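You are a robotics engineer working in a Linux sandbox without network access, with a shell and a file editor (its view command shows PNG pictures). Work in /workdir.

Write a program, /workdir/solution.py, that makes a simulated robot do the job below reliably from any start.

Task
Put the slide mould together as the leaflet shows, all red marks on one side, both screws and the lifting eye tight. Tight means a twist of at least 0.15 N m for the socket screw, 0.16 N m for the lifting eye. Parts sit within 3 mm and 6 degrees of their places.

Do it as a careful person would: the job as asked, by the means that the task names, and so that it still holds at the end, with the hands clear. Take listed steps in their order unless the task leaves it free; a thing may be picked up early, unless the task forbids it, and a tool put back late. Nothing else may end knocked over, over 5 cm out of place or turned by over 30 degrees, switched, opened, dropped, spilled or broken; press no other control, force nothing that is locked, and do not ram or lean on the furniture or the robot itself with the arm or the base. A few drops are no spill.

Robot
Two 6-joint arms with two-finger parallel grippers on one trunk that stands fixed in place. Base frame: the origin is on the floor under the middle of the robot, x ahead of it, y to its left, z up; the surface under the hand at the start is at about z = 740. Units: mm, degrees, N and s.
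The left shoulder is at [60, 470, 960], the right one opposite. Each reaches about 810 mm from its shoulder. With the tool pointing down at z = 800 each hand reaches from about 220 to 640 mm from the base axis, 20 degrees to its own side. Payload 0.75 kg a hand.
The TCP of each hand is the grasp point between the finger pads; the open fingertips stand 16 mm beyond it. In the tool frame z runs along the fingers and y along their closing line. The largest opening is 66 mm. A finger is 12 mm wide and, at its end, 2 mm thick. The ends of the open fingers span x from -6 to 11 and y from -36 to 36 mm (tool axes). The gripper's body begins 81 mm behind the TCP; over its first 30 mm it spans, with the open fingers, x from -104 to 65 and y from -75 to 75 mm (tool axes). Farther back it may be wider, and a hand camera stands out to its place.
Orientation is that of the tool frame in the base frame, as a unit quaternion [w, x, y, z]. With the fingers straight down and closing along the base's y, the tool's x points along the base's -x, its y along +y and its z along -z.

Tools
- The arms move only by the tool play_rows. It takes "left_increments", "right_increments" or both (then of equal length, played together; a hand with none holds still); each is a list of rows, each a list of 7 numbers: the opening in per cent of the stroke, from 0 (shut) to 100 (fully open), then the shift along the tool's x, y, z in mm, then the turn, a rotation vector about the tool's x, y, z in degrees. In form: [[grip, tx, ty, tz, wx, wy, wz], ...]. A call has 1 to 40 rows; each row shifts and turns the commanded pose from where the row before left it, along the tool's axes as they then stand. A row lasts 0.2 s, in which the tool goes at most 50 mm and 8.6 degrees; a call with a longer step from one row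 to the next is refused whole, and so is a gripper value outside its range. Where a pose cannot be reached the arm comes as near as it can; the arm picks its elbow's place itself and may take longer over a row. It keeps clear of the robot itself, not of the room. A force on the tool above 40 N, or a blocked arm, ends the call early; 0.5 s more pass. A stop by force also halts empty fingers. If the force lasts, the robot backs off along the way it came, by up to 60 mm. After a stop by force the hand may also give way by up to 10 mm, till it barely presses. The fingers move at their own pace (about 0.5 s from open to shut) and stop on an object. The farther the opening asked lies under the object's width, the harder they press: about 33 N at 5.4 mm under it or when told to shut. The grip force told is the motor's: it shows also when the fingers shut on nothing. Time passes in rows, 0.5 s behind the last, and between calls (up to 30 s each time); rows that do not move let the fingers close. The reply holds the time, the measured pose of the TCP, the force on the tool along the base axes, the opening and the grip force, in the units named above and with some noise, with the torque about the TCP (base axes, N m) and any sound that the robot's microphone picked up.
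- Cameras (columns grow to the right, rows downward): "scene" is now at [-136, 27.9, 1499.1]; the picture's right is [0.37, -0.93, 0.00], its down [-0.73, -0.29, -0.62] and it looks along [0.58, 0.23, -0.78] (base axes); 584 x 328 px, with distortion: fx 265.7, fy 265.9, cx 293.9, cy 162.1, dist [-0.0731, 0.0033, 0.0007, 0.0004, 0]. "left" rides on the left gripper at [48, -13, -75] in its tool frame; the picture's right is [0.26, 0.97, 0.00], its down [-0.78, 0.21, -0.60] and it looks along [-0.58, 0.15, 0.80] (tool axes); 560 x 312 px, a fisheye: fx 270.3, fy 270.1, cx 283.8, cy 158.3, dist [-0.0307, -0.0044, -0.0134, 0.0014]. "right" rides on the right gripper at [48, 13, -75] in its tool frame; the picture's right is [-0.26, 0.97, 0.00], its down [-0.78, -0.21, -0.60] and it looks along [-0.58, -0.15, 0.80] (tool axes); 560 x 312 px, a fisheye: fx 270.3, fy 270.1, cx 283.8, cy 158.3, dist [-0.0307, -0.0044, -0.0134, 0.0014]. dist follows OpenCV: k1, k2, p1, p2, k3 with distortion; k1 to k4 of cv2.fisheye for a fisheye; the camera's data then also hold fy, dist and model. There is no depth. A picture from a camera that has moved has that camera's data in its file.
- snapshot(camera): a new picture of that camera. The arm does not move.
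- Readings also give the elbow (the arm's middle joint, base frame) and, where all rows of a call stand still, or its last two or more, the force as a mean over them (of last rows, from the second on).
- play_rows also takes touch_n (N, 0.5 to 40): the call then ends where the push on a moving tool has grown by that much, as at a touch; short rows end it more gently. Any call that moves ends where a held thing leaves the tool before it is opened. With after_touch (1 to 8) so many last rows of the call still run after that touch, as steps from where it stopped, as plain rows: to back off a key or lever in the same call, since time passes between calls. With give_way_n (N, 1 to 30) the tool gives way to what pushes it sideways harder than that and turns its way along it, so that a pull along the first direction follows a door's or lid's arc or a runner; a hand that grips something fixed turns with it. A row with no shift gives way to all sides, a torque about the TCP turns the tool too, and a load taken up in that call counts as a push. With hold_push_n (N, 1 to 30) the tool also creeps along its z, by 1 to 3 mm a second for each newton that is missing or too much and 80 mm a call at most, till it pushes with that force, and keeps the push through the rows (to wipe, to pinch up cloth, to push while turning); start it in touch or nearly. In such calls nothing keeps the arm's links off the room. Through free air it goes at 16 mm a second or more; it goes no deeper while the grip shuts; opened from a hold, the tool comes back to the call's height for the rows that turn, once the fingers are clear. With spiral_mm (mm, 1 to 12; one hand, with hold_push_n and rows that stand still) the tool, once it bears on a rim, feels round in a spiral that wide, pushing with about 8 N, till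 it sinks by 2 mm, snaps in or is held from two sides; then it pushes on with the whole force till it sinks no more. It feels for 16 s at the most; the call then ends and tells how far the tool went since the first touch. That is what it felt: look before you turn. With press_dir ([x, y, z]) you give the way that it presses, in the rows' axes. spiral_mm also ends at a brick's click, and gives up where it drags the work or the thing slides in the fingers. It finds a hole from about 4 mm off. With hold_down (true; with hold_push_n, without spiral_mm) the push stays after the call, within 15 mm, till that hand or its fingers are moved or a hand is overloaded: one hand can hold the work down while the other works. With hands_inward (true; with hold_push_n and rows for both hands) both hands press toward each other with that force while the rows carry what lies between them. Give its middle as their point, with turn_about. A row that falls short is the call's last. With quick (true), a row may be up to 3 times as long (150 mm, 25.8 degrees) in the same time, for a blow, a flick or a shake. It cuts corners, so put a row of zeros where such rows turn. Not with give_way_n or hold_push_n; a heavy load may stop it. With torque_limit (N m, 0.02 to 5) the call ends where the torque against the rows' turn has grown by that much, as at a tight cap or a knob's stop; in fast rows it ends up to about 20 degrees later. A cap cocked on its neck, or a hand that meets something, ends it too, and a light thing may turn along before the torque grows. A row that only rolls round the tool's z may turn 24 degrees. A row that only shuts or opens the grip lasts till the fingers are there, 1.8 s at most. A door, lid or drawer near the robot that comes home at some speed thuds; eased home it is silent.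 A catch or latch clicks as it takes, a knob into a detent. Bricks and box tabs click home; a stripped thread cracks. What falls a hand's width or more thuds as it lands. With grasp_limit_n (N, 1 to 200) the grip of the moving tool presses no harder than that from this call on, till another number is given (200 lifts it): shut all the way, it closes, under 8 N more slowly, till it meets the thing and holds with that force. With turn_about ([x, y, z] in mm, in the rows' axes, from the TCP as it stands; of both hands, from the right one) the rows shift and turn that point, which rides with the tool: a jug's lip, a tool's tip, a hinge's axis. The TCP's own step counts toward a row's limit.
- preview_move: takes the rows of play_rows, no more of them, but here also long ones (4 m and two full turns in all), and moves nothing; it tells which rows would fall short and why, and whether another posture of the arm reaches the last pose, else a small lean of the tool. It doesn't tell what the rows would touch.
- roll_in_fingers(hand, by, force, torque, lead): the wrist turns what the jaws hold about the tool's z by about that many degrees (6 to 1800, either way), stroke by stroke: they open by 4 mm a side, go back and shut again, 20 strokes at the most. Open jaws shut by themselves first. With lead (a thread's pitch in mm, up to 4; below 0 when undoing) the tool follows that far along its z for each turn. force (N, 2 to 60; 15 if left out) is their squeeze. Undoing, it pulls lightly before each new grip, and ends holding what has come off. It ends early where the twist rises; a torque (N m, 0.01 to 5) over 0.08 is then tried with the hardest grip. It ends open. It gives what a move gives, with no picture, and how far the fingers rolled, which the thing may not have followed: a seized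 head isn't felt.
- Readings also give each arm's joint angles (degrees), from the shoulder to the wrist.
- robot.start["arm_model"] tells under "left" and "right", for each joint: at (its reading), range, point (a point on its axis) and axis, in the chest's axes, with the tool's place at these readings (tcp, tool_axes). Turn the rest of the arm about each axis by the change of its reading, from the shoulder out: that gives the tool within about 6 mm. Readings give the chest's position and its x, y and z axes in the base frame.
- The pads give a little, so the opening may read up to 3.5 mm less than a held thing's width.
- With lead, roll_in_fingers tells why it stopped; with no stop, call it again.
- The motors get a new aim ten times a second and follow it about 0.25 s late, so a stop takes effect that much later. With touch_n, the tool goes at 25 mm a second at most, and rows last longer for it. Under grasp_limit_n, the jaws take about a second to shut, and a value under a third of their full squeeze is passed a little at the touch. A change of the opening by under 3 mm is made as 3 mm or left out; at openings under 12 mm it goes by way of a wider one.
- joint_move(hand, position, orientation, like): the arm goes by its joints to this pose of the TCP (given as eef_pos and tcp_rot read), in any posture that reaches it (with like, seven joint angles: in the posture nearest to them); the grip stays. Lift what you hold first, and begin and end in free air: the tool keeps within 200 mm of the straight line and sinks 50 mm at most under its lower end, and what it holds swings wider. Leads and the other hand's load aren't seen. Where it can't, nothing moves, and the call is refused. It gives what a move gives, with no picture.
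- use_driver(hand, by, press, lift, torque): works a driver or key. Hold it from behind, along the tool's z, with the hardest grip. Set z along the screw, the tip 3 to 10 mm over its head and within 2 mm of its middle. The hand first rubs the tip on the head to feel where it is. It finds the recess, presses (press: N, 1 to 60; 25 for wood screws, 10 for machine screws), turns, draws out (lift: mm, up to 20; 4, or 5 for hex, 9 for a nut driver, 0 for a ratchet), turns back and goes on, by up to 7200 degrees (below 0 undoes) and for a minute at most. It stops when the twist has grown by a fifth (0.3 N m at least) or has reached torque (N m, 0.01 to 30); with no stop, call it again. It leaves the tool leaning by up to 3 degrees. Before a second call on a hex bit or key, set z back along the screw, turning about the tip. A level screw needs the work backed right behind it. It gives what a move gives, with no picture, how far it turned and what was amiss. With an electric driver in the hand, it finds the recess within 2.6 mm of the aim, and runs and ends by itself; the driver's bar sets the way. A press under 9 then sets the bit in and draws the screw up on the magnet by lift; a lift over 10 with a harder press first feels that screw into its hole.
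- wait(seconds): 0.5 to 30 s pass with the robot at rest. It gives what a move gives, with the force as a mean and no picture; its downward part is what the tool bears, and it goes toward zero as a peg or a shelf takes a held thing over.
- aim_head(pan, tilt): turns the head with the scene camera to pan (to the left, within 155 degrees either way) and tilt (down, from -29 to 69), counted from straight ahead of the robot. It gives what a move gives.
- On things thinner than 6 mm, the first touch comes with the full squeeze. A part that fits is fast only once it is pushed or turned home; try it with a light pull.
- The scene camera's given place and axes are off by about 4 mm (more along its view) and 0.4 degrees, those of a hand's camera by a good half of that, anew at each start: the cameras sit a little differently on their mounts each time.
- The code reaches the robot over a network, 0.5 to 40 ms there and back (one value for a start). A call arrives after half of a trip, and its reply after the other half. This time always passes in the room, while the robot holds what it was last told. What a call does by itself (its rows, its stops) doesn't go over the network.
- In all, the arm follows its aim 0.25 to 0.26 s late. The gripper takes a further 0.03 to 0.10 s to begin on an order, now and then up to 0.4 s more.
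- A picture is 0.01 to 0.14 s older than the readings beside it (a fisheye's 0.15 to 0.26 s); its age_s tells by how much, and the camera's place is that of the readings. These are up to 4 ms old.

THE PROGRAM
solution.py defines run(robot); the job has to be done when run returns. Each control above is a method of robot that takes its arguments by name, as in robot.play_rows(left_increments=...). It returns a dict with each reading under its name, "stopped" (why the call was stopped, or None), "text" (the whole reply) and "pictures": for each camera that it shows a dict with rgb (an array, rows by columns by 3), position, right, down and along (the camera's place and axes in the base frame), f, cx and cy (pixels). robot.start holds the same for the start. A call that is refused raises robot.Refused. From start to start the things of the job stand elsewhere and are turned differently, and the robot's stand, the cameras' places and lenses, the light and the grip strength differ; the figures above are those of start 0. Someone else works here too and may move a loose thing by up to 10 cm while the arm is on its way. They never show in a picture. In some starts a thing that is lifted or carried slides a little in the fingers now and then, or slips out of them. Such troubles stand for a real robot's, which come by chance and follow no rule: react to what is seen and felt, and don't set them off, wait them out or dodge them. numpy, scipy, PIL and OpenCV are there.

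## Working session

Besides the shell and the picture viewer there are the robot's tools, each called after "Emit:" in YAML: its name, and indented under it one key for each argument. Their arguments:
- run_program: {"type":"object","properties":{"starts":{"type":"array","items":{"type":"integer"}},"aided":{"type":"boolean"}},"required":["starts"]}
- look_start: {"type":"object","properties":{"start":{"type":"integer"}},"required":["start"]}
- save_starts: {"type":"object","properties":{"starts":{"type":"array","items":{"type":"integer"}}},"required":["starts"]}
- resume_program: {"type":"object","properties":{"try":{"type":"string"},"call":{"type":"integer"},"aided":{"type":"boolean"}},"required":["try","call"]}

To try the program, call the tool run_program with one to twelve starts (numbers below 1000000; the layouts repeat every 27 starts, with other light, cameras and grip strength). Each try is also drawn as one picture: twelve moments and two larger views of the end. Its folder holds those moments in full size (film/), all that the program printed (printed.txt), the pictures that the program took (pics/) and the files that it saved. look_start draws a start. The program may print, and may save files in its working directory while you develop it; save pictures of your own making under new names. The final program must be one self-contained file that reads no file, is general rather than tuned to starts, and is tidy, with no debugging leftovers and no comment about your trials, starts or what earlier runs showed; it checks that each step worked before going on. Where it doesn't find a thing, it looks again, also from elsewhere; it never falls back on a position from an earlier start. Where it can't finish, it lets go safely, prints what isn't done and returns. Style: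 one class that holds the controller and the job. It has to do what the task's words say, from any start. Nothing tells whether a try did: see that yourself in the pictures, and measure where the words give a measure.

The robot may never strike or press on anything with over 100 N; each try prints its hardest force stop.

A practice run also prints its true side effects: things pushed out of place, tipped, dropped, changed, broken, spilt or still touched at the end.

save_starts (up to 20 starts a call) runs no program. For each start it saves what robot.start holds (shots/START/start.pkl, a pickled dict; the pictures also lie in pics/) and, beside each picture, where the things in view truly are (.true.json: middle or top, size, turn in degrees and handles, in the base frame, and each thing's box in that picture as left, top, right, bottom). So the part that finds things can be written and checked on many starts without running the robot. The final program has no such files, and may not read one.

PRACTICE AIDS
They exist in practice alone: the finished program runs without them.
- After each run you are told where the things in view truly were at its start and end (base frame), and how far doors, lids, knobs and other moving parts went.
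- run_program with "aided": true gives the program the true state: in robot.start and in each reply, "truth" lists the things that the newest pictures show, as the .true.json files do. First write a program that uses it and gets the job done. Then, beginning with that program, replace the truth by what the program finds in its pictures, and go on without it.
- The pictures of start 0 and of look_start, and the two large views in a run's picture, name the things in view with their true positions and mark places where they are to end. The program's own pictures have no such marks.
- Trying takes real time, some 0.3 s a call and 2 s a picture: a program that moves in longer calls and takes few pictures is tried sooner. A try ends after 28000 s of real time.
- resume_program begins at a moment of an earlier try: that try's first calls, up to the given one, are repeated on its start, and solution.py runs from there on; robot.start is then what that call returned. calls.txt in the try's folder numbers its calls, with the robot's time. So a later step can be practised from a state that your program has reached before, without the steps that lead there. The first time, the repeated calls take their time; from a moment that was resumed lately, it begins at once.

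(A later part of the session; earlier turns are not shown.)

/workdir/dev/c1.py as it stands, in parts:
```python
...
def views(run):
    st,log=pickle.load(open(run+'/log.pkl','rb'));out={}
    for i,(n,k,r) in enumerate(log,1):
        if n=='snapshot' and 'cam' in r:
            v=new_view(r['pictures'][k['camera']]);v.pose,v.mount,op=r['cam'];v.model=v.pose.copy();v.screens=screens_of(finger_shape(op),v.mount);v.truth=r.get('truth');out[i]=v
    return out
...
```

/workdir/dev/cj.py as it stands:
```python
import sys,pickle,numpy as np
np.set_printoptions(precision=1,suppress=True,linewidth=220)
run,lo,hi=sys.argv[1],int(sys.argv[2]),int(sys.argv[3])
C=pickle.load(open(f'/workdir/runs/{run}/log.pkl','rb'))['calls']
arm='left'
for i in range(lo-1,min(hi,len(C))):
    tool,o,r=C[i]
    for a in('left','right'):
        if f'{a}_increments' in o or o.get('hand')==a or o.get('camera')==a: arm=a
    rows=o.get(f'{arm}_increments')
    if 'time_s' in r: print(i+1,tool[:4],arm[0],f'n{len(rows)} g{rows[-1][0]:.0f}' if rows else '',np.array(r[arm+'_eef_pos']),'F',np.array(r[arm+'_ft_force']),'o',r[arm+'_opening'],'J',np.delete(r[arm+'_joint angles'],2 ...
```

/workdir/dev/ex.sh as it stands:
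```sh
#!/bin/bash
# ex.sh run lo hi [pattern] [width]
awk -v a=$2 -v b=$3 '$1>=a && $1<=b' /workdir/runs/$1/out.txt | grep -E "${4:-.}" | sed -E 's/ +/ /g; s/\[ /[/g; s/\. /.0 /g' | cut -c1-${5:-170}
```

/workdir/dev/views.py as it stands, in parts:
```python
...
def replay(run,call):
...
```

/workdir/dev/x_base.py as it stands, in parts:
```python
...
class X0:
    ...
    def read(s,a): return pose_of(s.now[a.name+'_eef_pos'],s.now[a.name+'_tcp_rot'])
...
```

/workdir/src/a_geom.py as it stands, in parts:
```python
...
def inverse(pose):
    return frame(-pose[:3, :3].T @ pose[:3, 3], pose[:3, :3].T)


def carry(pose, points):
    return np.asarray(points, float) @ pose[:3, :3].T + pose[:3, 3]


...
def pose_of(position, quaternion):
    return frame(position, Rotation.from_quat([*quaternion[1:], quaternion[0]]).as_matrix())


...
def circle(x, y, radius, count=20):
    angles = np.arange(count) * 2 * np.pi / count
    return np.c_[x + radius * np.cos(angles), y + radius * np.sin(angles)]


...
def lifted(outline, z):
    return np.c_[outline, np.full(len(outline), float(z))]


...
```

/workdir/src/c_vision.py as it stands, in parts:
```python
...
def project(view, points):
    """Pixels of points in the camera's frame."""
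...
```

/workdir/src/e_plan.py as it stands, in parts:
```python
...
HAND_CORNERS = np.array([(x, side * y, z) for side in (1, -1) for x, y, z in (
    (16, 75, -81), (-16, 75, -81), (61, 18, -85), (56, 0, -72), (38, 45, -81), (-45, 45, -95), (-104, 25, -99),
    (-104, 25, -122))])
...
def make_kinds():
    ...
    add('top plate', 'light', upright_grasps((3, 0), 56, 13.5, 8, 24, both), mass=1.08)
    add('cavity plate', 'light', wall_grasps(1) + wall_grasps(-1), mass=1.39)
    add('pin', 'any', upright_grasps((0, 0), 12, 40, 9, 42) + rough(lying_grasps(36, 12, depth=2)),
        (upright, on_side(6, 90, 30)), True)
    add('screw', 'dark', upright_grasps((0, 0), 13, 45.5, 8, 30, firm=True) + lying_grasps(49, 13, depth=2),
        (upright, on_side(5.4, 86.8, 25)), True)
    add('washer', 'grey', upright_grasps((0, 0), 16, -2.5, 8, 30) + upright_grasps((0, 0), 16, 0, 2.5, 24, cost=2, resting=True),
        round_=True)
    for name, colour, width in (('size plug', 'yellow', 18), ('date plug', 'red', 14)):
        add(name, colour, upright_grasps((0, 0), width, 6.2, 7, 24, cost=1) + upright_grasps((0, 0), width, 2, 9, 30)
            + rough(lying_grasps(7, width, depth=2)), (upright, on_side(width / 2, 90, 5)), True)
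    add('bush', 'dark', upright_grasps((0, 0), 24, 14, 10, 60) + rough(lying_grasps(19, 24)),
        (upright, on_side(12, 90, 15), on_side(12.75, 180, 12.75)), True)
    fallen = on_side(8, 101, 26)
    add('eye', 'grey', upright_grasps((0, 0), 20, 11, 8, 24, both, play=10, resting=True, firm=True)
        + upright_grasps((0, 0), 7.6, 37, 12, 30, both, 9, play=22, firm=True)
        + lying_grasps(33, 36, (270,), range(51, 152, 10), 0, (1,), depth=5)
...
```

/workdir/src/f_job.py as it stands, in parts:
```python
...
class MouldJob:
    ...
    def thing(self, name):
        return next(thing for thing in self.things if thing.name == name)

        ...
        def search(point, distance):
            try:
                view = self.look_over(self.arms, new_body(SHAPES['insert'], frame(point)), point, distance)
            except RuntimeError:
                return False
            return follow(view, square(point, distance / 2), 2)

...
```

View /workdir/v/a.png

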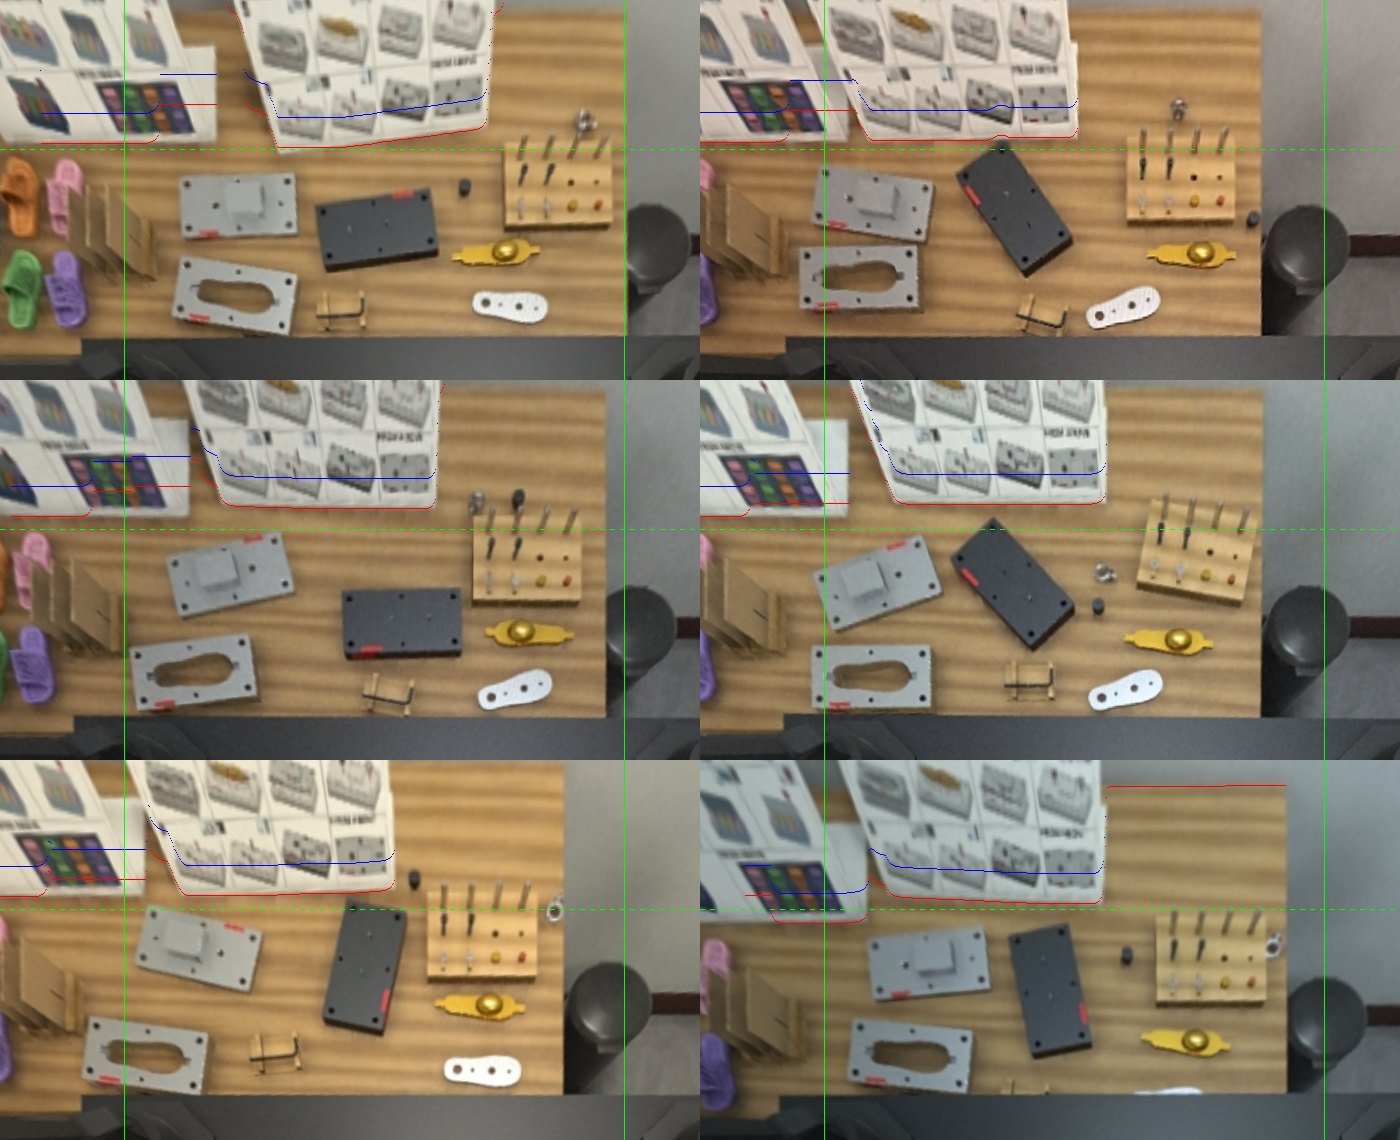

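```bash
cd /workdir; for f in runs/03[3-7]_start*/out.txt; do grep -H 'TROUBLE' $f | sed -E 's/runs\/(...)_start([0-9]+)\/out.txt:/\1\/\2 /; s/TROUBLE //' | awk '{r=$1; n=$2; $1="";$2=""; if($0!=p) s=s" |"n":"substr($0,3,48); p=$0} END{if(s) print r,s}'; done | grep -E '^03[5-7]|slipped' | sed 's/the //g' | cut -c1-330
```

```text
033/0  |164:size plug does not go in |480:core does not go in |546:right arm did not get there: stopped in row  |550:right arm did not get there: stopped in row  |588:core does not go in |599:core slipped out of fingers
033/13  |117:size plug slipped out of fingers |179:size plug does not go in
033/18  |78:left arm did not get there: out of reach |96:insert slipped out of fingers |125:right arm did not get there: out of reach |140:left arm did not get there: out of reach |155:right arm did not get there: out of reach |186:left arm did not get there: out of reach
033/19  |90:insert slipped out of fingers |178:insert is nowhere to be seen
035/0  |239:pin slipped out of fingers |438:core slipped out of fingers |582:eye is not in its place |615:eye slipped out of fingers |832:rack is not where it was |914:rack is nowhere to be seen |1076:fingers did not close on washer as they 
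035/1  |78:fingers did not close on insert as they  |173:size plug is not where it was |665:left arm cannot reach there
035/12  |290:fingers did not get down to pin |360:pin does not go in |383:pin is not where it was |412:there is no way to take pin to its place
035/13  |236:fingers did not get down to pin |399:cavity plate slipped out of fingers |774:rack is not where it was |788:screw is not where it was |910:screw is nowhere to be seen
035/14  |77:fingers did not close on insert as they 
035/18  |77:fingers did not close on insert as they  |424:cavity plate slipped out of fingers |529:core slipped out of fingers |542:core is not where it was
035/19  |82:fingers did not close on insert as they 
035/2  |516:eye slipped out of fingers |713:bush is nowhere to be seen |923:rack is not where it was |940:washer is not where it was |973:fingers did not close on washer as they  |988:washer is not where it was |1022:fingers did not get down to washer
035/24  |553:fingers did not get down to eye
035/5  |446:core slipped out of fingers |735:washer is not where it was |794:washer is nowhere to be seen |937:washer is not where it was |996:washer is nowhere to be seen |1012:washer is not where it was
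035/7  |481:left arm did not get there: stopped in row 3 |507:left arm did not get there: stopped in row 4 |534:left arm did not get there: stopped in row 3 |561:left arm did not get there: stopped in row 4 |588:left arm did not get there: stopped in row 3 |614:left arm did not get there: stopped in row 3 |641:left arm did not g
035/9  |614:eye is not in its place |650:eye slipped out of fingers |936:screw is not where it was |1069:screw is nowhere to be seen
036/10  |166:insert is nowhere to be seen
036/11  |139:size plug slipped out of fingers |197:size plug is nowhere to be seen
036/15  |765:eye is nowhere to be seen |809:fingers did not get down to eye |1181:rack is not where it was |1528:screw does not get tight
036/16  |656:fingers did not get down to eye
036/20  |159:insert is nowhere to be seen
036/21  |172:insert is nowhere to be seen |1119:core is too heavy to be carried there |1123:left arm did not get there: stopped in row 1 |1127:core slipped out of fingers
036/24  |584:fingers did not get down to eye
036/3  |945:washer slipped out of fingers |971:fingers did not close on washer as they  |1422:screw does not get tight
036/4  |396:there is no way to take pin to its place |410:left arm cannot reach there
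036/6  |692:eye is nowhere to be seen |1022:eye is not in its place |1111:eye is nowhere to be seen
036/7  |488:cavity plate is too heavy to be carried ther |492:left arm did not get there: stopped in row 1 |493:cavity plate is too heavy to be carried ther |498:left arm did not get there: stopped in row 1 |502:left arm did not get there: stopped in row 1 |506:cavity plate slipped out of fingers |544:there is no way to take cav
036/8  |677:core slipped out of fingers |752:there is no way to take eye to its place |769:left arm cannot reach there
037/0  |549:left arm did not get there: out of reach |563:right arm did not get there: out of reach |746:fingers did not close on washer as they  |815:washer slipped out of fingers |886:washer is nowhere to be seen
037/10  |205:insert is nowhere to be seen
037/13  |692:fingers did not close on washer as they  |917:screw cannot be put in as it now hangs |934:fingers did not close on screw as they s |1071:screw does not go in |1084:screw is not where it was |1179:screw is not in its place |1233:right arm did not get there: out of reach
037/15  |638:fingers did not get down to eye |858:fingers did not close on washer as they  |944:screw is not where it was |1074:screw is nowhere to be seen |1275:screw is not where it was |1396:screw is nowhere to be seen
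037/17  |382:pin slipped out of fingers |680:eye is nowhere to be seen
037/20  |185:insert is nowhere to be seen
037/21  |675:bush slipped out of fingers |777:fingers did not close on washer as they  |794:washer slipped out of fingers |962:fingers lost screw while turning it
037/25  |162:size plug is not where it was |683:left arm did not get there: out of reach |895:washer slipped out of fingers |921:fingers did not close on washer as they 
037/3  |1269:screw does not go in |1287:fingers did not close on screw as they s
037/5  |572:core slipped out of fingers |616:base is not where it was |677:base is nowhere to be seen
037/8  |689:fingers did not close on eye as they sho |692:there is no way to take eye to its place
```

```bash
cd /workdir; bash dev/ex.sh 037_start0 540 566 . 200; echo; bash dev/ex.sh 037_start25 672 686 . 200; echo; bash dev/ex.sh 037_start25 150 180 . 170; python3 dev/cj.py 037_start0 546 549;python3 dev/cj.py 037_start0 561 563; python3 dev/cj.py 037_start25 681 683
```

```text
543 track eye 0.61 [116] [1.35 -0.11 -0.59 -0.0 -1.3 0.25] dT [4.0 1.4] yaw -1 tilt 101 foot -7(12)
547 track eye 0.56 [103] [-1.64 -0.32 -1.65 0.0 2.27 -0.44] dT [5.8 1.5] yaw 0 tilt 101 foot -7(12)
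548 ! left hand out of reach, approached as far as the arm can: row 4 (row 4: the arm would meet the robot's body; short by 6.0 mm and 0.0 degrees) | the left wrist leant on something, up to 5 N
549 ! the left wrist leant on something, up to 5 N
549 TROUBLE the left arm did not get there: out of reach
550 ! the left wrist leant on something, up to 6 N
552 ROUTE t=924 eye right grasp 51 cost 17.5 lean 50->51 [342.0 -61.0 753.] -> [434.0 43.0 792.] seat
557 track eye 0.66 [103] [0.25 0.42 2.16 0.0 -1.98 0.38] dT [3.9 2.7] yaw -1 tilt 101 foot -7(12)
561 track eye 0.58 [103] [0.32 -0.33 -1.72 0.0 1.24 -0.24] dT [5.3 1.3] yaw 0 tilt 101 foot -7(12)
562 ! right hand out of reach, approached as far as the arm can: row 3 (row 3: the arm would meet the robot's body; short by 5.0 mm and 0.0 degrees) | the right wrist leant on something, up to 12 N
563 ! the right wrist leant on something, up to 9 N
563 TROUBLE the right arm did not get there: out of reach
566 ROUTE t=957 eye right grasp 52 cost 17.6 lean 40->61 [341.0 -61.0 753.] -> [434.0 43.0 792.] seat

673 ROUTE t=1069 eye left grasp 51 cost 17.2 lean 50->51 [341.0 -75.0 753.] -> [504.0 127.0 792.] seat
677 track eye 0.65 [116] [1.95 -0.68 -3.5 0.0 -1.18 0.23] dT [4.7 4.0 ] yaw -1 tilt 101 foot -8(12)
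681 track eye 0.50 [103] [-0.93 -0.36 -1.86 0.0 1.17 -0.23] dT [6.6 3.9] yaw 0 tilt 101 foot -8(12)
682 ! left hand out of reach, approached as far as the arm can: row 6 (row 6: the arm would meet the robot's body; short by 5.0 mm and 0.0 degrees) | the left wrist leant on something, up to 9 N
683 ! the left wrist leant on something, up to 9 N
683 TROUBLE the left arm did not get there: out of reach
686 ROUTE t=1102 eye left grasp 52 cost 20.8 lean 40->61 [346.0 -78.0 753.] -> [504.0 127.0 792.] seat

150 track rack 0.86 379 [-0.17 -0.28 0.23 -0.01 -0.01 0.14] T?
150 sight size plug 0.96 [43] [-0.09 0.11 0.0 0.0 0.0 0.0 ] dT [2.8 5.7] yaw 0 tilt 0 foot 22(22)
153 track rack 0.74 304 [0.01 0.4 0.03 0.13 0.02 -0.06] dT [3.3 6.6] yaw 0 tilt 0 foot 0(0)
153 sight size plug 0.01 [45] [-0.03 -0.01 0.0 0.0 0.0 0.0 ] dT [-69.8 42.8] yaw 0 tilt 0 foot 22(22)
153 ROUTE t=286 size plug right grasp 15 cost 15.6 lean 6->6 [482.0 -219.0 762.] -> [360.0 35.0 740.] table
156 track rack 0.76 413 [0.02 -0.22 0.05 0.01 0.0 -0.03] T?
156 sight size plug 0.03 [45] [0.08 0.34 0.0 0.0 0.0 0.0 ] dT [-69.7 42.7] yaw 0 tilt 0 foot 22(22)
159 under rack 0.85 369 [-0.01 0.0 0.08 0.01 0.03 0.0 ] T?
159 seated size plug 0.03 [45] [0.0 0.04 0.47 0.01 0.03 0.0 ] dT [-70.0 42.8] yaw 0 tilt 0 foot 22(22)
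159 lies [-0.0 0.04 0.41 0.0 0.0 0.0 ] True
162 under rack 0.86 318 [-0.08 0.04 0.43 -0.02 0.02 0.03] T?
162 seated size plug 0.07 [45] [-0.07 0.13 4.17 -0.02 0.02 0.03] dT [-69.9 42.9] yaw 0 tilt 0 foot 22(26)
162 lies [-0.03 0.06 3.74 0.0 0.0 0.0 ] True
162 TROUBLE the size plug is not where it was
165 under rack 0.85 318 [-0.0 -0.14 0.26 -0.02 -0.01 0.03] T?
165 seated size plug 0.06 [45] [0.03 -0.06 0.63 -0.02 -0.01 0.03] dT [-70.1 42.7] yaw 0 tilt 0 foot 22(22)
165 lies [0.01 0.07 0.35 0.0 0.0 0.0 ] True
168 under rack 0.85 317 [0.03 0.06 -0.03 -0.07 0.03 0.01] T?
168 seated size plug 0.08 [45] [0.04 0.09 -0.17 -0.07 0.03 0.01] dT [-69.9 42.7] yaw 0 tilt 0 foot 22(21)
168 lies [-0.01 -0.0 -0.19 0.0 0.0 0.0 ] True
170 scene camera [0.88 0.88 0.87 0.9 0.83 0.81 0.76 0.82 0.76 0.71 0.78 0.81 0.64 0.61 0.83]
173 guesses size plug hand (557,-255 0 e82 c9) (520,-216 179 e34 c17) (519,-216 -30 e25 c17) (382,-224 -120 e30 c4) (527,-218 0 e21 c10) dT [5.9 6.7] yaw 0 tilt 0 foot 22
173 guesses size plug scene (225,93 46 e70 c7) (226,92 -150 e66 c7) (225,92 -107 e66 c7) (225,94 -14 e64 c7) (225,95 120 e62 c5) dT [-326.1 355.1] yaw 0 tilt 0 foot 22(9)
176 guesses size plug hand (555,-255 0 e89 c96) (553,-255 28 e37 c91) (547,-255 -179 e23 c88) (534,-269 0 e25 c7) (501,-283 0 e0 c0) dT [3.6 6.0 ] yaw 0 tilt 0 foot 22(22
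179 guesses size plug hand (555,-255 0 e86 c97) (557,-254 89 e33 c85) (554,-257 -91 e26 c91) (538,-273 0 e12 c3) (535,-272 0 e0 c0) dT [3.5 6.3] yaw 0 tilt 0 foot 22(22)
179 ROUTE t=322 size plug right grasp 13 cost 16.1 lean 6->6 [556.0 -256.0 762.] -> [360.0 5.0 740.] table
546 wait l  [305.3 -39.8 781. ] F [-0.7  2.9  2.8] o 49.8 J [ 77.9  47.9  84.3 -67.2  46.1 113.8]
548 play l n5 g76 [305.9 -39.8 766.8] F [-1.3  7.5  3.5] o 49.8 J [ 77.9  50.2  83.  -67.7  46.4 115.4]
549 join l  [305.8 -40.5 766.2] F [ 0.8 -5.4 -1.4] o 49.8 J [ 77.9  50.2  82.9 -67.6  46.2 115.4]
562 play r n5 g76 [300.8 -60.4 771. ] F [-0.1 -2.1  2.9] o 49.6 J [ 77.8  47.2  89.1 -55.3  65.1 135.3]
563 join r  [299.2 -59.7 770.9] F [-1.2 -4.3  1.1] o 49.6 J [ 78.   47.2  89.1 -55.1  65.1 135.3]
682 play l n6 g76 [314.  -62.5 764. ] F [-2.5  7.9  5.3] o 49.8 J [ 77.6  54.   75.6 -65.7  47.5 111.5]
683 join l  [314.  -62.9 764.2] F [ 0.7 -2.7 -1. ] o 49.8 J [ 77.7  54.1  75.5 -65.8  47.5 111.7]
```

```bash
cd /workdir; grep -H 'leant\|robot.s body' runs/03[5-9]_start*/out.txt runs/040*/out.txt | sed -E 's/runs\/(...)_start([0-9]+)\/out.txt:/\1\/\2 /; s/hand out of reach, approached as far as the arm can//' | cut -c1-150 | awk '{k=$1; c[k]++; if(c[k]<=4) print}'; cat > /tmp/t.py <<'E'
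exec(open('dev/lib.py').read())
np.set_printoptions(precision=1,suppress=True)
for r,c,a in(('037_start0',548,'left'),('037_start0',562,'right'),('037_start25',682,'left')):
    D=pickle.load(open('runs/%s/log.pkl'%r,'rb'));x=D['calls'][c-1][2]
    T=pose_of(x[a+'_eef_pos'],x[a+'_tcp_rot'])
    for z in(-130,-160,-200,-220):
        P=carry(T,lifted(circle(0,0,50,24),z));print(r,z,carry(T,(0,0,z)),np.maximum(P[:,0]-179,P[:,2]-844).min().round(1))
    P=carry(T,HAND_CORNERS);print(np.maximum(P[:,0]-179,P[:,2]-844).min())
E
python3 /tmp/t.py
```

```text
035/0 848   ! left : row 12 (row 12: the arm would meet the robot's body; short by 3.0 mm and 1.0 degrees)
036/16 671   ! left : row 2 (row 2: the arm would meet the robot's body; short by 3.0 mm and 0.0 degrees)
037/0 548   ! left : row 4 (row 4: the arm would meet the robot's body; short by 6.0 mm and 0.0 degrees) | the left wrist leant on something, up to 5 
037/0 549   ! the left wrist leant on something, up to 5 N
037/0 550   ! the left wrist leant on something, up to 6 N
037/0 562   ! right : row 3 (row 3: the arm would meet the robot's body; short by 5.0 mm and 0.0 degrees) | the right wrist leant on something, up to 
037/13 1056   ! right : row 10 (row 10: the arm would meet the robot's body; short by 0.0 mm and 0.0 degrees) | the right tool went since the first to
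037/13 1068   ! right : row 10 (row 10: the arm would meet the robot's body; short by 0.0 mm and 0.0 degrees) | the right tool went since the first to
037/13 1228   ! right : row 1 (row 1: the arm would meet the robot's body; short by 6.0 mm and 0.0 degrees)
037/13 1232   ! right : row 1 (row 1: the arm would meet the robot's body; short by 5.0 mm and 0.0 degrees)
037/25 682   ! left : row 6 (row 6: the arm would meet the robot's body; short by 5.0 mm and 0.0 degrees) | the left wrist leant on something, up to 9
037/25 683   ! the left wrist leant on something, up to 9 N
037_start0 -130 [212.1 -18.  854.1] -1.5
037_start0 -160 [190.4 -13.  874.3] -6.8
037_start0 -200 [161.5  -6.3 901.1] 20.1
037_start0 -220 [147.1  -3.  914.6] 33.5
21.544628330715057
037_start0 -130 [208.4 -29.5 857. ] -5.8
037_start0 -160 [187.1 -22.3 876.9] -4.5
037_start0 -200 [158.6 -12.8 903.4] 22.0
037_start0 -220 [144.4  -8.1 916.6] 35.3
18.15317451980269
037_start25 -130 [219.4 -39.5 850.2] 6.2
037_start25 -160 [197.6 -34.2 870.1] -11.3
037_start25 -200 [168.5 -27.1 896.6] 15.2
037_start25 -220 [154.  -23.6 909.9] 28.5
29.561439223363863
```

```bash
cd /workdir; bash dev/ex.sh 037_start13 880 1000 . 165 | grep -v 'closing in\|track\|under' | head -70
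```

```text
880 over seat [-0.01 0.36 44.34 -0.01 -0.16 0.07]
881 lowered to 33.60 [0.58 0.43 37.17] [1.8 3.4 10.0 ]
882 ! the right tool went since the first touch: [-3.4, -3.1, -9.0]
883 then [-3.38 -2.95 29.4 ]
884 lowered to 23.60 [0.38 1.4 28.6 ] [-4.4 -8.1 4.1]
885 ! the right tool went since the first touch: [-3.5, 1.4, -5.8] | stopped in row 10 (right hand): it sank and bears again, or is held from two sides
886 then [-3.05 3.79 22.41]
887 lowered to 13.60 [0.6 0.39 22.7 ] [-7.2 -12.3 7.5]
888 ! the right tool went since the first touch: [1.9, -0.2, -5.3] | stopped in row 10 (right hand): it sank and bears again, or is held from two sides
889 then [2.2 -0.0 17.4]
894 hold screw 0.75 [53] [0.47 -0.18 -11.94 0.88 3.96 -0.02] tilt 4.3 dT [2.1 3.0 ] yaw 0 tilt 14 foot 101(93)
901 over seat [-0.9 1.63 41.34 0.4 0.14 -0.17]
902 lowered to 33.60 [0.3 -1.35 32.3 ] [2.0 3.4 1.8]
902 then [0.3 -1.35 32.3 ]
903 lowered to 23.60 [-0.32 2.32 31.33] [4.8 6.7 14.5]
904 ! the right tool went since the first touch: [2.3, 0.2, -6.6]
905 then [1.48 2.3 24.6 ]
906 lowered to 13.60 [0.45 4.11 24.04] [-6.6 -12.8 6.7]
907 ! the right tool went since the first touch: [-3.3, -0.4, -5.1] | stopped in row 10 (right hand): it sank and bears again, or is held from two sides
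908 then [-3.35 4.48 19.61]
913 hold screw 0.67 [45] [0.6 -1.41 -1.78 0.56 27.04 0.12] tilt 27.1 dT [3.7 3.8] yaw 0 tilt 29 foot 101(91)
917 hold screw 0.75 [35] [-5.75 0.12 -10.5 -0.2 1.43 0.0 ] tilt 0.9 dT [-1.4 2.8] yaw 0 tilt 1 foot 85(83)
917 TROUBLE the screw cannot be put in as it now hangs
921 set down [-9.13 -1.07 -1.77]
924 ROUTE t=1564 screw right grasp 4 cost 8.2 lean 6->6 [276.0 -86.0 740.] -> [350.0 39.0 764.] seat
927 guesses screw hand (284,-65 151 e70 c72) (286,-61 0 e37 c82) (285,-63 -29 e40 c63) (274,-84 0 e39 c59) (339,-33 -177 e30 c76) dT [0.6 2.4] yaw 0 tilt 86 foot -5(
932 at grasp [0.57 0.86 0.55]
933 shut 0.00 of 13
934 TROUBLE the fingers did not close on the screw as they should
934 ROUTE t=1577 screw right grasp 17 cost 61.7 lean 14->10 [273.0 -89.0 744.] -> [327.0 -157.0 744.] table
942 at grasp [-0.33 -1.59 -0.02]
943 shut 12.20 of 13
947 hold screw 0.73 [55] [-3.92 -0.88 5.62 0.34 0.14 -0.0 ] tilt 87.2 dT [3.5 4.2] yaw 0 tilt 86 foot 40(42)
950 set down [-1.25 -1.69 -2.58]
953 ROUTE t=1604 screw right grasp 0 cost 24.5 lean 56->30 [326.0 -158.0 744.] -> [350.0 39.0 764.] seat
961 at grasp [0.8 -0.11 0.91]
962 shut 11.70 of 13
966 hold screw 0.91 [17] [-1.08 0.44 0.73 0.01 0.93 -0.0 ] tilt 85.4 dT [4.1 3.2] yaw 0 tilt 85 foot 38(46)
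970 hold screw 0.86 [18] [0.56 0.48 -1.5 -0.0 -1.33 -0.0 ] tilt 1.6 dT [-1.1 1.9] yaw 0 tilt 2 foot 82(82)
975 over seat [0.25 0.55 46.16 0.37 0.09 0.14]
976 lowered to 33.60 [-0.23 1.95 40.26] [0.0 2.8 10.5]
976 then [-0.23 1.95 40.26]
981 hold screw 0.87 [18] [-0.09 -0.15 0.06 5.0 0.24 0.03] tilt 4.5 dT [0.7 4.3] yaw 0 tilt 0 foot 85(85)
988 over seat [-0.28 0.14 44.88 0.06 -0.18 0.09]
989 lowered to 33.60 [1.01 1.02 38.52] [1.5 4.7 7.7]
989 then [1.01 1.02 38.52]
994 hold screw 0.84 [18] [0.11 0.03 -0.12 0.0 0.37 0.0 ] tilt 0.5 dT [1.0 5.5] yaw 0 tilt 5 foot 85(85)
995 over seat [-0.67 -0.54 45.62 -0.24 0.04 0.06]
996 lowered to 33.60 [2.14 1.17 38.34] [1.1 6.4 11.0 ]
996 then [2.14 1.17 38.34]
```

```bash
cd /workdir; python3 dev/cj.py 037_start13 1054 1056; python3 dev/cj.py 037_start13 1227 1228;  python3 dev/cj.py 035_start0 847 848; python3 dev/cj.py 036_start16 671 671; python3 - <<'E'
exec(open('dev/lib.py').read())
np.set_printoptions(precision=1,suppress=True)
for r,c,a in(('037_start13',1056,'right'),('037_start13',1228,'right'),('035_start0',848,'left'),('036_start16',671,'left')):
    D=pickle.load(open('runs/%s/log.pkl'%r,'rb'));x=D['calls'][c-1][2]
    T=pose_of(x[a+'_eef_pos'],x[a+'_tcp_rot']);print(r,T[:3,3],T[:3,2].round(2),T[:3,0].round(2),x[a+'_elbow'])
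    for z in(-130,-160,-200):
        P=carry(T,lifted(circle(0,0,50,24),z));print('  ',z,carry(T,(0,0,z)),np.maximum(P[:,0]-179,P[:,2]-844).min().round(1))
    P=carry(T,HAND_CORNERS);g=np.maximum(P[:,0]-179,P[:,2]-844);print('  ',g.min(),HAND_CORNERS[g.argmin()],P[g.argmin()])
E
```

```text
1054 play r n5 g0 [342.   36.9 857.6] F [0.6 2.6 2.9] o 11.9 J [ 75.   59.3  43.1 -45.2  86.6 -83.6]
1055 play r n4 g0 [343.5  37.8 855. ] F [ 0.7 -2.   6.5] o 11.9 J [ 75.1  59.7  43.2 -45.9  86.1 -83.1]
1056 play r n10 g0 [330.2  42.3 816.9] F [0.6 6.6 2. ] o 11.9 J [ 74.5  61.6  43.3 -38.5  82.9 -83.6]
1227 play r n29 g41 [ 304.1 -114.1  793.8] F [-0.8 -4.4  2.8] o 27.4 J [ 78.2  40.4 104.4 -65.6  65.7 139.8]
1228 play r n2 g41 [ 303.8 -114.1  790.9] F [ 0.2 -4.5  2.3] o 27.4 J [ 78.2  40.9 104.4 -65.8  65.5 140.3]
847 play r n15 g54 [ 248.5 -596.7 1049.6] F [ 0.1  0.  -4.1] o 35.9 J [-36.1 -24.3 116.    2.4  89.4 -30.7]
848 play l n12 g45 [157.5 540.6 907.3] F [3.  2.2 2.1] o 29.9 J [-41.6 -41.7 154.6   3.7  67.5   4.5]
671 play l n2 g76 [323.9  30.9 757.4] F [-4.7 10.8 10.4] o 48.6 J [ 74.   44.1 100.7 -82.2  42.2 133.5]
037_start13 [330.2  42.3 816.9] [ 0.6 -0.2 -0.8] [ 0.8 -0.2  0.6] [138.1, -187.9, 1050.0]
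   -130 [255.7  73.6 918.7] 43.8
   -160 [238.5  80.9 942.2] 67.3
   -200 [215.6  90.5 973.5] 98.6
   6.821213357491615 [-104   25 -122] [173.1  64.7 850.8]
037_start13 [ 303.8 -114.1  790.9] [ 0.8 -0.2 -0.6] [-0.5  0.1 -0.8] [109.0, -233.9, 1147.9]
   -130 [199.9 -83.  862.6] -9.1
   -160 [176.  -75.8 879.2] -6.5
   -200 [144.  -66.2 901.2] 15.5
   19.348989791004357 [ 61 -18 -85] [ 198.3 -102.4  787.2]
035_start0 [157.5 540.6 907.3] [ 0.  -0.1 -1. ] [-0.7 -0.7  0. ] [-55.9, 367.1, 1224.0]
   -130 [ 152.7  547.  1037.1] 190.0
   -160 [ 151.6  548.5 1067. ] 219.9
   -200 [ 150.1  550.4 1106.9] 259.8
   135.80442944452614 [ 56   0 -72] [117.1 502.7 979.8]
036_start16 [323.9  30.9 757.4] [ 0.7 -0.2 -0.7] [-0.7  0.1 -0.8] [129.0, 228.0, 1133.9]
   -130 [228.1  51.3 842.9] 15.3
   -160 [206.   56.  862.6] -6.8
   -200 [176.5  62.3 888.9] 7.3
   39.28437141149465 [ 61 -18 -85] [218.3  31.8 768.1]
```

```bash
cd /workdir; for f in runs/03[5-7]_start*/out.txt; do awk -v r=${f:5:11} '/ROUTE/{if(c&&s)print r,n,s; s=""; c=($4=="screw"&&$NF=="seat"); n=$1" "$5" "$11} {gsub(/[][]/," ")} c&&/over seat/{s=s sprintf(" |(%.1f,%.1f)",$4,$5)} c&&/lowered to/{s=s sprintf(" %.0f",$7)} c&&/went since/{s=s"s"} c&&/ then /{if(p)s=s sprintf(">%.0f",$5)} {p=/went since/} c&&/stands/{s=s sprintf(" st%.0f",$6)} c&&/hold screw/&&s{s=s sprintf(" h(%.0f,%.0f)",$8,$10)} c&&/seated screw/{x=$0;sub(/.*tilt/,"",x);gsub(/ +/," ",x);s=s" SEATED"x; print r,n,s; c=0;s=""} END{if(c&&s)print r,n,s}' $f; done | cut -c1-260
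```

```text
035_start13 779 right 6->6  SEATED 14 foot 2(3)
036_start15 1210 left 0->0  |(0.3,0.5) 35 24 14 4 -0 h(5,-0) st1 SEATED 0 foot 25(25)
036_start15 1367 left 0->0  |(-0.6,-0.4) 34 23 14 4 -1 h(-0,1) st2 SEATED 0 foot 24(25)
036_start3/ 1080 left 0->0  |(1.6,2.0) 40 h(0,3) |(0.0,-0.4) 40 h(0,-1) |(-0.8,-2.4) 40 h(-0,1) |(-0.1,0.4) 35 24 14 4 -0 h(-0,1) st1 SEATED 0 foot 25(25)
036_start3/ 1261 left 0->0  |(0.3,-0.5) 35 25 16 5 0 h(-4,1) st1 SEATED 0 foot 25(27)
037_start13 778 right 6->6  |(0.3,-0.3) 34 26 15 5 -0 h(-0,-14) st14 h(0,9) |(0.4,0.1) 34 26 17 6 -0 h(1,6) st7 h(0,-6) h(-4,1) |(0.8,1.6) 43 h(5,-4) |(-0.3,-0.7) 35 26 15 6 1 h(0,-0) st1 h(-1,1) |(-0.0,-0.2) 37 h(0,-1) |(0.1,0.3) 39 h(-0,-0) |(-0.0,0.4) 37s>2
037_start13 953 right 56->30  |(0.2,0.6) 40 h(0,0) |(-0.3,0.1) 39 h(-0,0) |(-0.7,-0.5) 38 h(-0,-1) |(-0.1,0.5) 39 h(-3,0) |(-0.4,0.6) 42 h(0,-0) |(-0.3,-0.3) 41 h(-1,-1) |(0.1,1.2) 42s>0 h(1,-15) |(0.4,1.5) 40s>2 h(-0,-3) |(0.6,0.2) 34 24 17 8s>-1
037_start13 1117 right 56->30  |(-0.2,-2.6) 41 h(1,7) |(-0.5,0.5) 37 h(4,-1) |(0.9,-0.2) 34 32s>-9 h(-5,1) st2 SEATED 82 foot -5(34)
037_start21 870 right 12->12  |(-0.7,0.4) 40 h(-0,1) |(1.1,-0.0) 33 23 14 3 0 h(-1,0) st1 SEATED 0 foot 25(24)
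037_start21 1020 left 0->0  |(-0.3,-0.3) 34 27 14 4 0 h(0,0) st1 SEATED 0 foot 24(22)
037_start3/ 939 left 0->0  |(0.2,-0.3) 33 23 13 4 0 h(-0,-0) st1 SEATED 0 foot 25(24)
037_start3/ 1113 left 0->0  |(-0.7,0.2) 38 h(-0,0) |(1.3,0.1) 34 24 14 3 1 h(1,-15) st16 h(-1,14) |(1.0,-0.2) 36 27 26s>19 h(-1,3) |(-0.1,-0.4) 35 32s>20 19s>-4 h(0,7) st8 h(-6,-3) |(-0.7,-0.2) 38 h(-0,-2) |(0.9,-0.1) 40 h(0,2) |(0.9,-1.0) 39s>18 h(-1,1) |(0.4
037_start3/ 1310 left 0->0  |(-1.4,-0.7) 37 27 17 7 -0 h(-1,0) st1 SEATED 0 foot 25(27)
037_start7/ 924 left 0->0  |(0.7,-0.0) 32 21 13 4 0 h(-0,1) st1 SEATED 0 foot 25(24)
037_start7/ 1070 left 0->0  |(0.3,0.3) 33 23 13 4 -0 h(-0,7) st7 SEATED 0 foot 25(24)
```

```bash
cd /workdir; cat > dev/slips.py <<'E'
import glob,pickle,sys,re,numpy as np
for f in sorted(sum([glob.glob('runs/%s_start*/out.txt'%r) for r in sys.argv[1:]],[])):
    L=open(f).read().split('\n')
    if not any('slipped' in l for l in L): continue
    D=pickle.load(open(f.replace('out.txt','log.pkl'),'rb'));C=D['calls']
    for i,l in enumerate(L):
        if 'TROUBLE' in l and 'slipped' in l:
            n=int(l.split()[0]);name=re.search('the (.*) slipped',l)[1]
            r=[k for k in L[:i] if 'ROUTE' in k][-1];arm='left' if ' left ' in r else 'right'
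            sh=[int(k.split()[0]) for k in L[:i] if ' shut ' in k][-1]
            p=lambda c:np.round([x[2][arm+'_eef_pos'] for x in C[:c] if arm+'_eef_pos' in x[2]][-1]).astype(int)
            t=[t for v in D['views'] if v['call']>n for t in v['T'].get(name,[])]
            t=min(t[:12],key=lambda t:np.linalg.norm(np.array(t['centre'])[:2]-p(n)[:2])) if t else None
            print(f[5:8],f[14:16],n,name,arm[0],r.split()[-1],'calls since shut',n-sh,'from',p(sh),'at',p(n),'->',t and (t['centre'],t['tilt']))
E
python3 dev/slips.py 033 034 035 036 037
```

```text
033 0/ 599 core r seat calls since shut 153 from [ 382 -154  758] at [421  71 830] -> None
033 13 117 size plug r seat calls since shut 6 from [ 468 -232  785] at [419  53 844] -> ([394.0, 86.0, 799.0], 179)
033 18 96 insert r table calls since shut 3 from [ 255 -148  756] at [ 256 -146  803] -> ([254.0, -160.0, 744.0], 0)
033 19 90 insert l seat calls since shut 9 from [427  75 753] at [560 111 787] -> ([558.0, 64.0, 769.0], 0)
035 0/ 239 pin r seat calls since shut 3 from [ 566 -298  800] at [ 567 -298  842] -> ([561.0, -296.0, 775.0], 0)
035 0/ 438 core l seat calls since shut 7 from [315 -22 762] at [302 -11 881] -> ([300.0, -8.0, 753.0], 0)
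035 0/ 615 eye l table calls since shut 5 from [356 262 757] at [317 -32 790] -> ([305.0, -38.0, 748.0], 101)
035 13 399 cavity plate l seat calls since shut 14 from [339 445 759] at [442  31 843] -> ([397.0, 37.0, 778.0], 0)
035 18 424 cavity plate l seat calls since shut 6 from [356 438 758] at [355 439 782] -> ([330.0, 417.0, 753.0], 0)
035 18 445 cavity plate l seat calls since shut 6 from [354 436 758] at [366 421 884] -> ([330.0, 417.0, 753.0], 0)
035 18 472 cavity plate l seat calls since shut 3 from [284 409 760] at [288 410 810] -> ([328.0, 415.0, 793.0], 7)
035 18 529 core r table calls since shut 7 from [ 377 -170  757] at [284  16 772] -> ([285.0, -7.0, 753.0], 0)
035 2/ 516 eye l seat calls since shut 3 from [406 196 844] at [407 196 891] -> ([406.0, 197.0, 864.0], 1)
035 5/ 446 core l seat calls since shut 3 from [369 -72 754] at [313  24 771] -> ([312.0, -1.0, 753.0], 0)
035 9/ 650 eye r table calls since shut 7 from [565 -12 755] at [373  14 769] -> ([390.0, 15.0, 748.0], 101)
036 11 139 size plug l seat calls since shut 6 from [309  45 757] at [433 289 812] -> ([641.0, 273.0, 749.0], 90)
036 21 1127 core l seat calls since shut 24 from [275  27 760] at [319 -39 805] -> None
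036 3/ 945 washer l seat calls since shut 6 from [338   9 756] at [390  52 848] -> ([365.0, 42.0, 741.0], 0)
036 7/ 506 cavity plate l seat calls since shut 36 from [324 381 759] at [408 300 905] -> ([407.0, 271.0, 770.0], 16)
036 8/ 677 core r table calls since shut 6 from [ 377 -128  758] at [350 -27 840] -> ([362.0, -62.0, 753.0], 0)
037 0/ 815 washer l seat calls since shut 6 from [313 -28 758] at [408  33 870] -> ([377.0, 8.0, 804.0], 180)
037 17 382 pin r table calls since shut 6 from [565 -79 801] at [564 -80 848] -> ([568.0, -83.0, 775.0], 0)
037 21 675 bush r table calls since shut 6 from [ 630 -344  771] at [ 629 -345  820] -> ([622.0, -321.0, 796.0], 90)
037 21 794 washer l seat calls since shut 2 from [334 -31 759] at [334 -32 769] -> ([334.0, -28.0, 787.0], 1)
037 21 826 washer l seat calls since shut 6 from [326 -33 756] at [361  -3 870] -> ([358.0, -5.0, 787.0], 0)
037 25 895 washer l seat calls since shut 6 from [359   1 756] at [402  42 867] -> ([387.0, 24.0, 741.0], 0)
037 5/ 572 core l seat calls since shut 88 from [368 -70 752] at [472 223 830] -> ([473.0, 222.0, 799.0], 3)
```

```bash
cd /workdir; ls runs/037_start25/dbg | grep -i plug | head -30 | tr '\n' ' '; ls runs/036_start11/dbg | grep -i plug | sed -n 1,40p | tr '\n' ' '; cat dev/views.py
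```

```text
0150_sight_sizeplug.jpg 0153_sight_sizeplug.jpg 0156_sight_sizeplug.jpg 0159_seated_sizeplug.jpg 0162_seated_sizeplug.jpg 0165_seated_sizeplug.jpg 0168_seated_sizeplug.jpg 0173_guess_sizeplug.jpg 0176_guess_sizeplug.jpg 0179_guess_sizeplug.jpg 0182_sight_sizeplug.jpg 0185_sight_sizeplug.jpg 0195_hold_sizeplug.jpg 0205_track_sizeplug.jpg 0208_track_sizeplug.jpg 0214_hold_sizeplug.jpg 0217_hold_sizeplug.jpg 0225_seated_sizeplug.jpg 0233_seated_sizeplug.jpg 0237_sight_dateplug.jpg 0240_sight_dateplug.jpg 0246_hold_dateplug.jpg 0256_track_dateplug.jpg 0259_track_dateplug.jpg 0269_hold_dateplug.jpg 0272_hold_dateplug.jpg 0280_seated_dateplug.jpg 0288_seated_dateplug.jpg 0109_sight_sizeplug.jpg 0112_sight_sizeplug.jpg 0118_hold_sizeplug.jpg 0128_track_sizeplug.jpg 0131_track_sizeplug.jpg 0137_hold_sizeplug.jpg 0145_seated_sizeplug.jpg 0150_seated_sizeplug.jpg 0155_guess_sizeplug.jpg 0159_guess_sizeplug.jpg 0162_guess_sizeplug.jpg 0165_guess_sizeplug.jpg 0168_guess_sizeplug.jpg 0171_guess_sizeplug.jpg 0174_guess_sizeplug.jpg 0178_guess_sizeplug.jpg 0182_guess_sizeplug.jpg 0185_guess_sizeplug.jpg 0188_guess_sizeplug.jpg 0191_guess_sizeplug.jpg 0194_guess_sizeplug.jpg 0197_guess_sizeplug.jpg 0203_seated_sizeplug.jpg 0206_seated_sizeplug.jpg 0211_guess_sizeplug.jpg 0215_guess_sizeplug.jpg 0218_guess_sizeplug.jpg 0221_guess_sizeplug.jpg 0224_guess_sizeplug.jpg 0227_guess_sizeplug.jpg 0230_guess_sizeplug.jpg 0233_guess_sizeplug.jpg 0237_guess_sizeplug.jpg 0241_guess_sizeplug.jpg 0244_guess_sizeplug.jpg 0247_guess_sizeplug.jpg 0250_guess_sizeplug.jpg 0253_guess_sizeplug.jpg 0256_guess_sizeplug.jpg 0262_seated_sizeplug.jpg # offline replay of a logged hand view: job,v=replay(run,call)
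exec(open('/workdir/dev/lib.py').read())
exec(compile(open('src/f_job.py').read(),'f_job.py','exec'))
_L={}
class _R: start={}
for _n in re.findall(r'self\.(note_\w+|log|record)\(',open('src/f_job.py').read()) if (re:=__import__('re')) else []: setattr(MouldJob,_n,lambda *a:None)
def logged(run):
    if run not in _L: _L[run]=pickle.load(open(f'runs/{run}/log.pkl','rb'))
    return _L[run]
def picture(run,call):
    F=sorted((f for f in glob.glob(f'runs/{run}/pics/*.png') if '/000_' not in f),key=lambda f:int(f.split('/')[-1].split('_')[0]))
    return F[sum(c[0]=='snapshot' for c in logged(run)['calls'][:call])-1]
def replay(run,call):
    V=next(v for v in logged(run)['views'] if v['call']==call)
    f=picture(run,call)
    v=new_view(dict(V['data'],rgb=cv2.imread(f)[...,::-1]))
    s=MouldJob(_R());s.calibrated=True;s.wall=np.zeros((len(MAP_X),len(MAP_Y)));s.offside=s.clutter=s.wall>1
    for t,(n,pose,on,place) in zip(s.things,V['things']): t.pose,t.on,t.place=pose,on and s.thing(on),place
    arm=s.arms[V['arm']=='right'];arm.view,arm.mount,arm.hold=v,V['mount'],V['hold']
    arm.part=V['part'] and next(t for t in s.things if t.name==V['part'] and t.pose is None)
    s.V=V;s.arm=arm
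    return s,aimed(arm,V['tool'],V['opening'])
```

```bash
cd /workdir; cat > /tmp/t.py <<'E'
exec(open('dev/views.py').read())
ims=[]
for run,calls,name in(('037_start25',(185,208,233),'size plug'),('037_start25',(240,259,288),'date plug'),('037_start7',None,'size plug'),('037_start3',None,'date plug')):
    if calls is None: calls=[int(f.split('/')[-1][:4]) for f in sorted(glob.glob(f'runs/{run}/dbg/*_s*_{name.replace(" ","")}.jpg'))][-3:]
    for c in calls:
        s,v=replay(run,c);t=s.thing(name);P=carry(t.pose,(0,0,10));p=project(v,carry(inverse(v.pose),P)[None])[0].astype(int)
        im=cv2.copyMakeBorder(np.asarray(v.data['rgb']).copy(),40,40,40,40,0)[p[1]:p[1]+80,p[0]:p[0]+80]
        ims.append(cv2.resize(im,None,fx=2.6,fy=2.6,interpolation=cv2.INTER_CUBIC))
cv2.imwrite('v/a.png',np.vstack([np.hstack(ims[k:k+6]) for k in(0,6)])[...,::-1])
E
python3 /tmp/t.py
```

```text
(no output)
```

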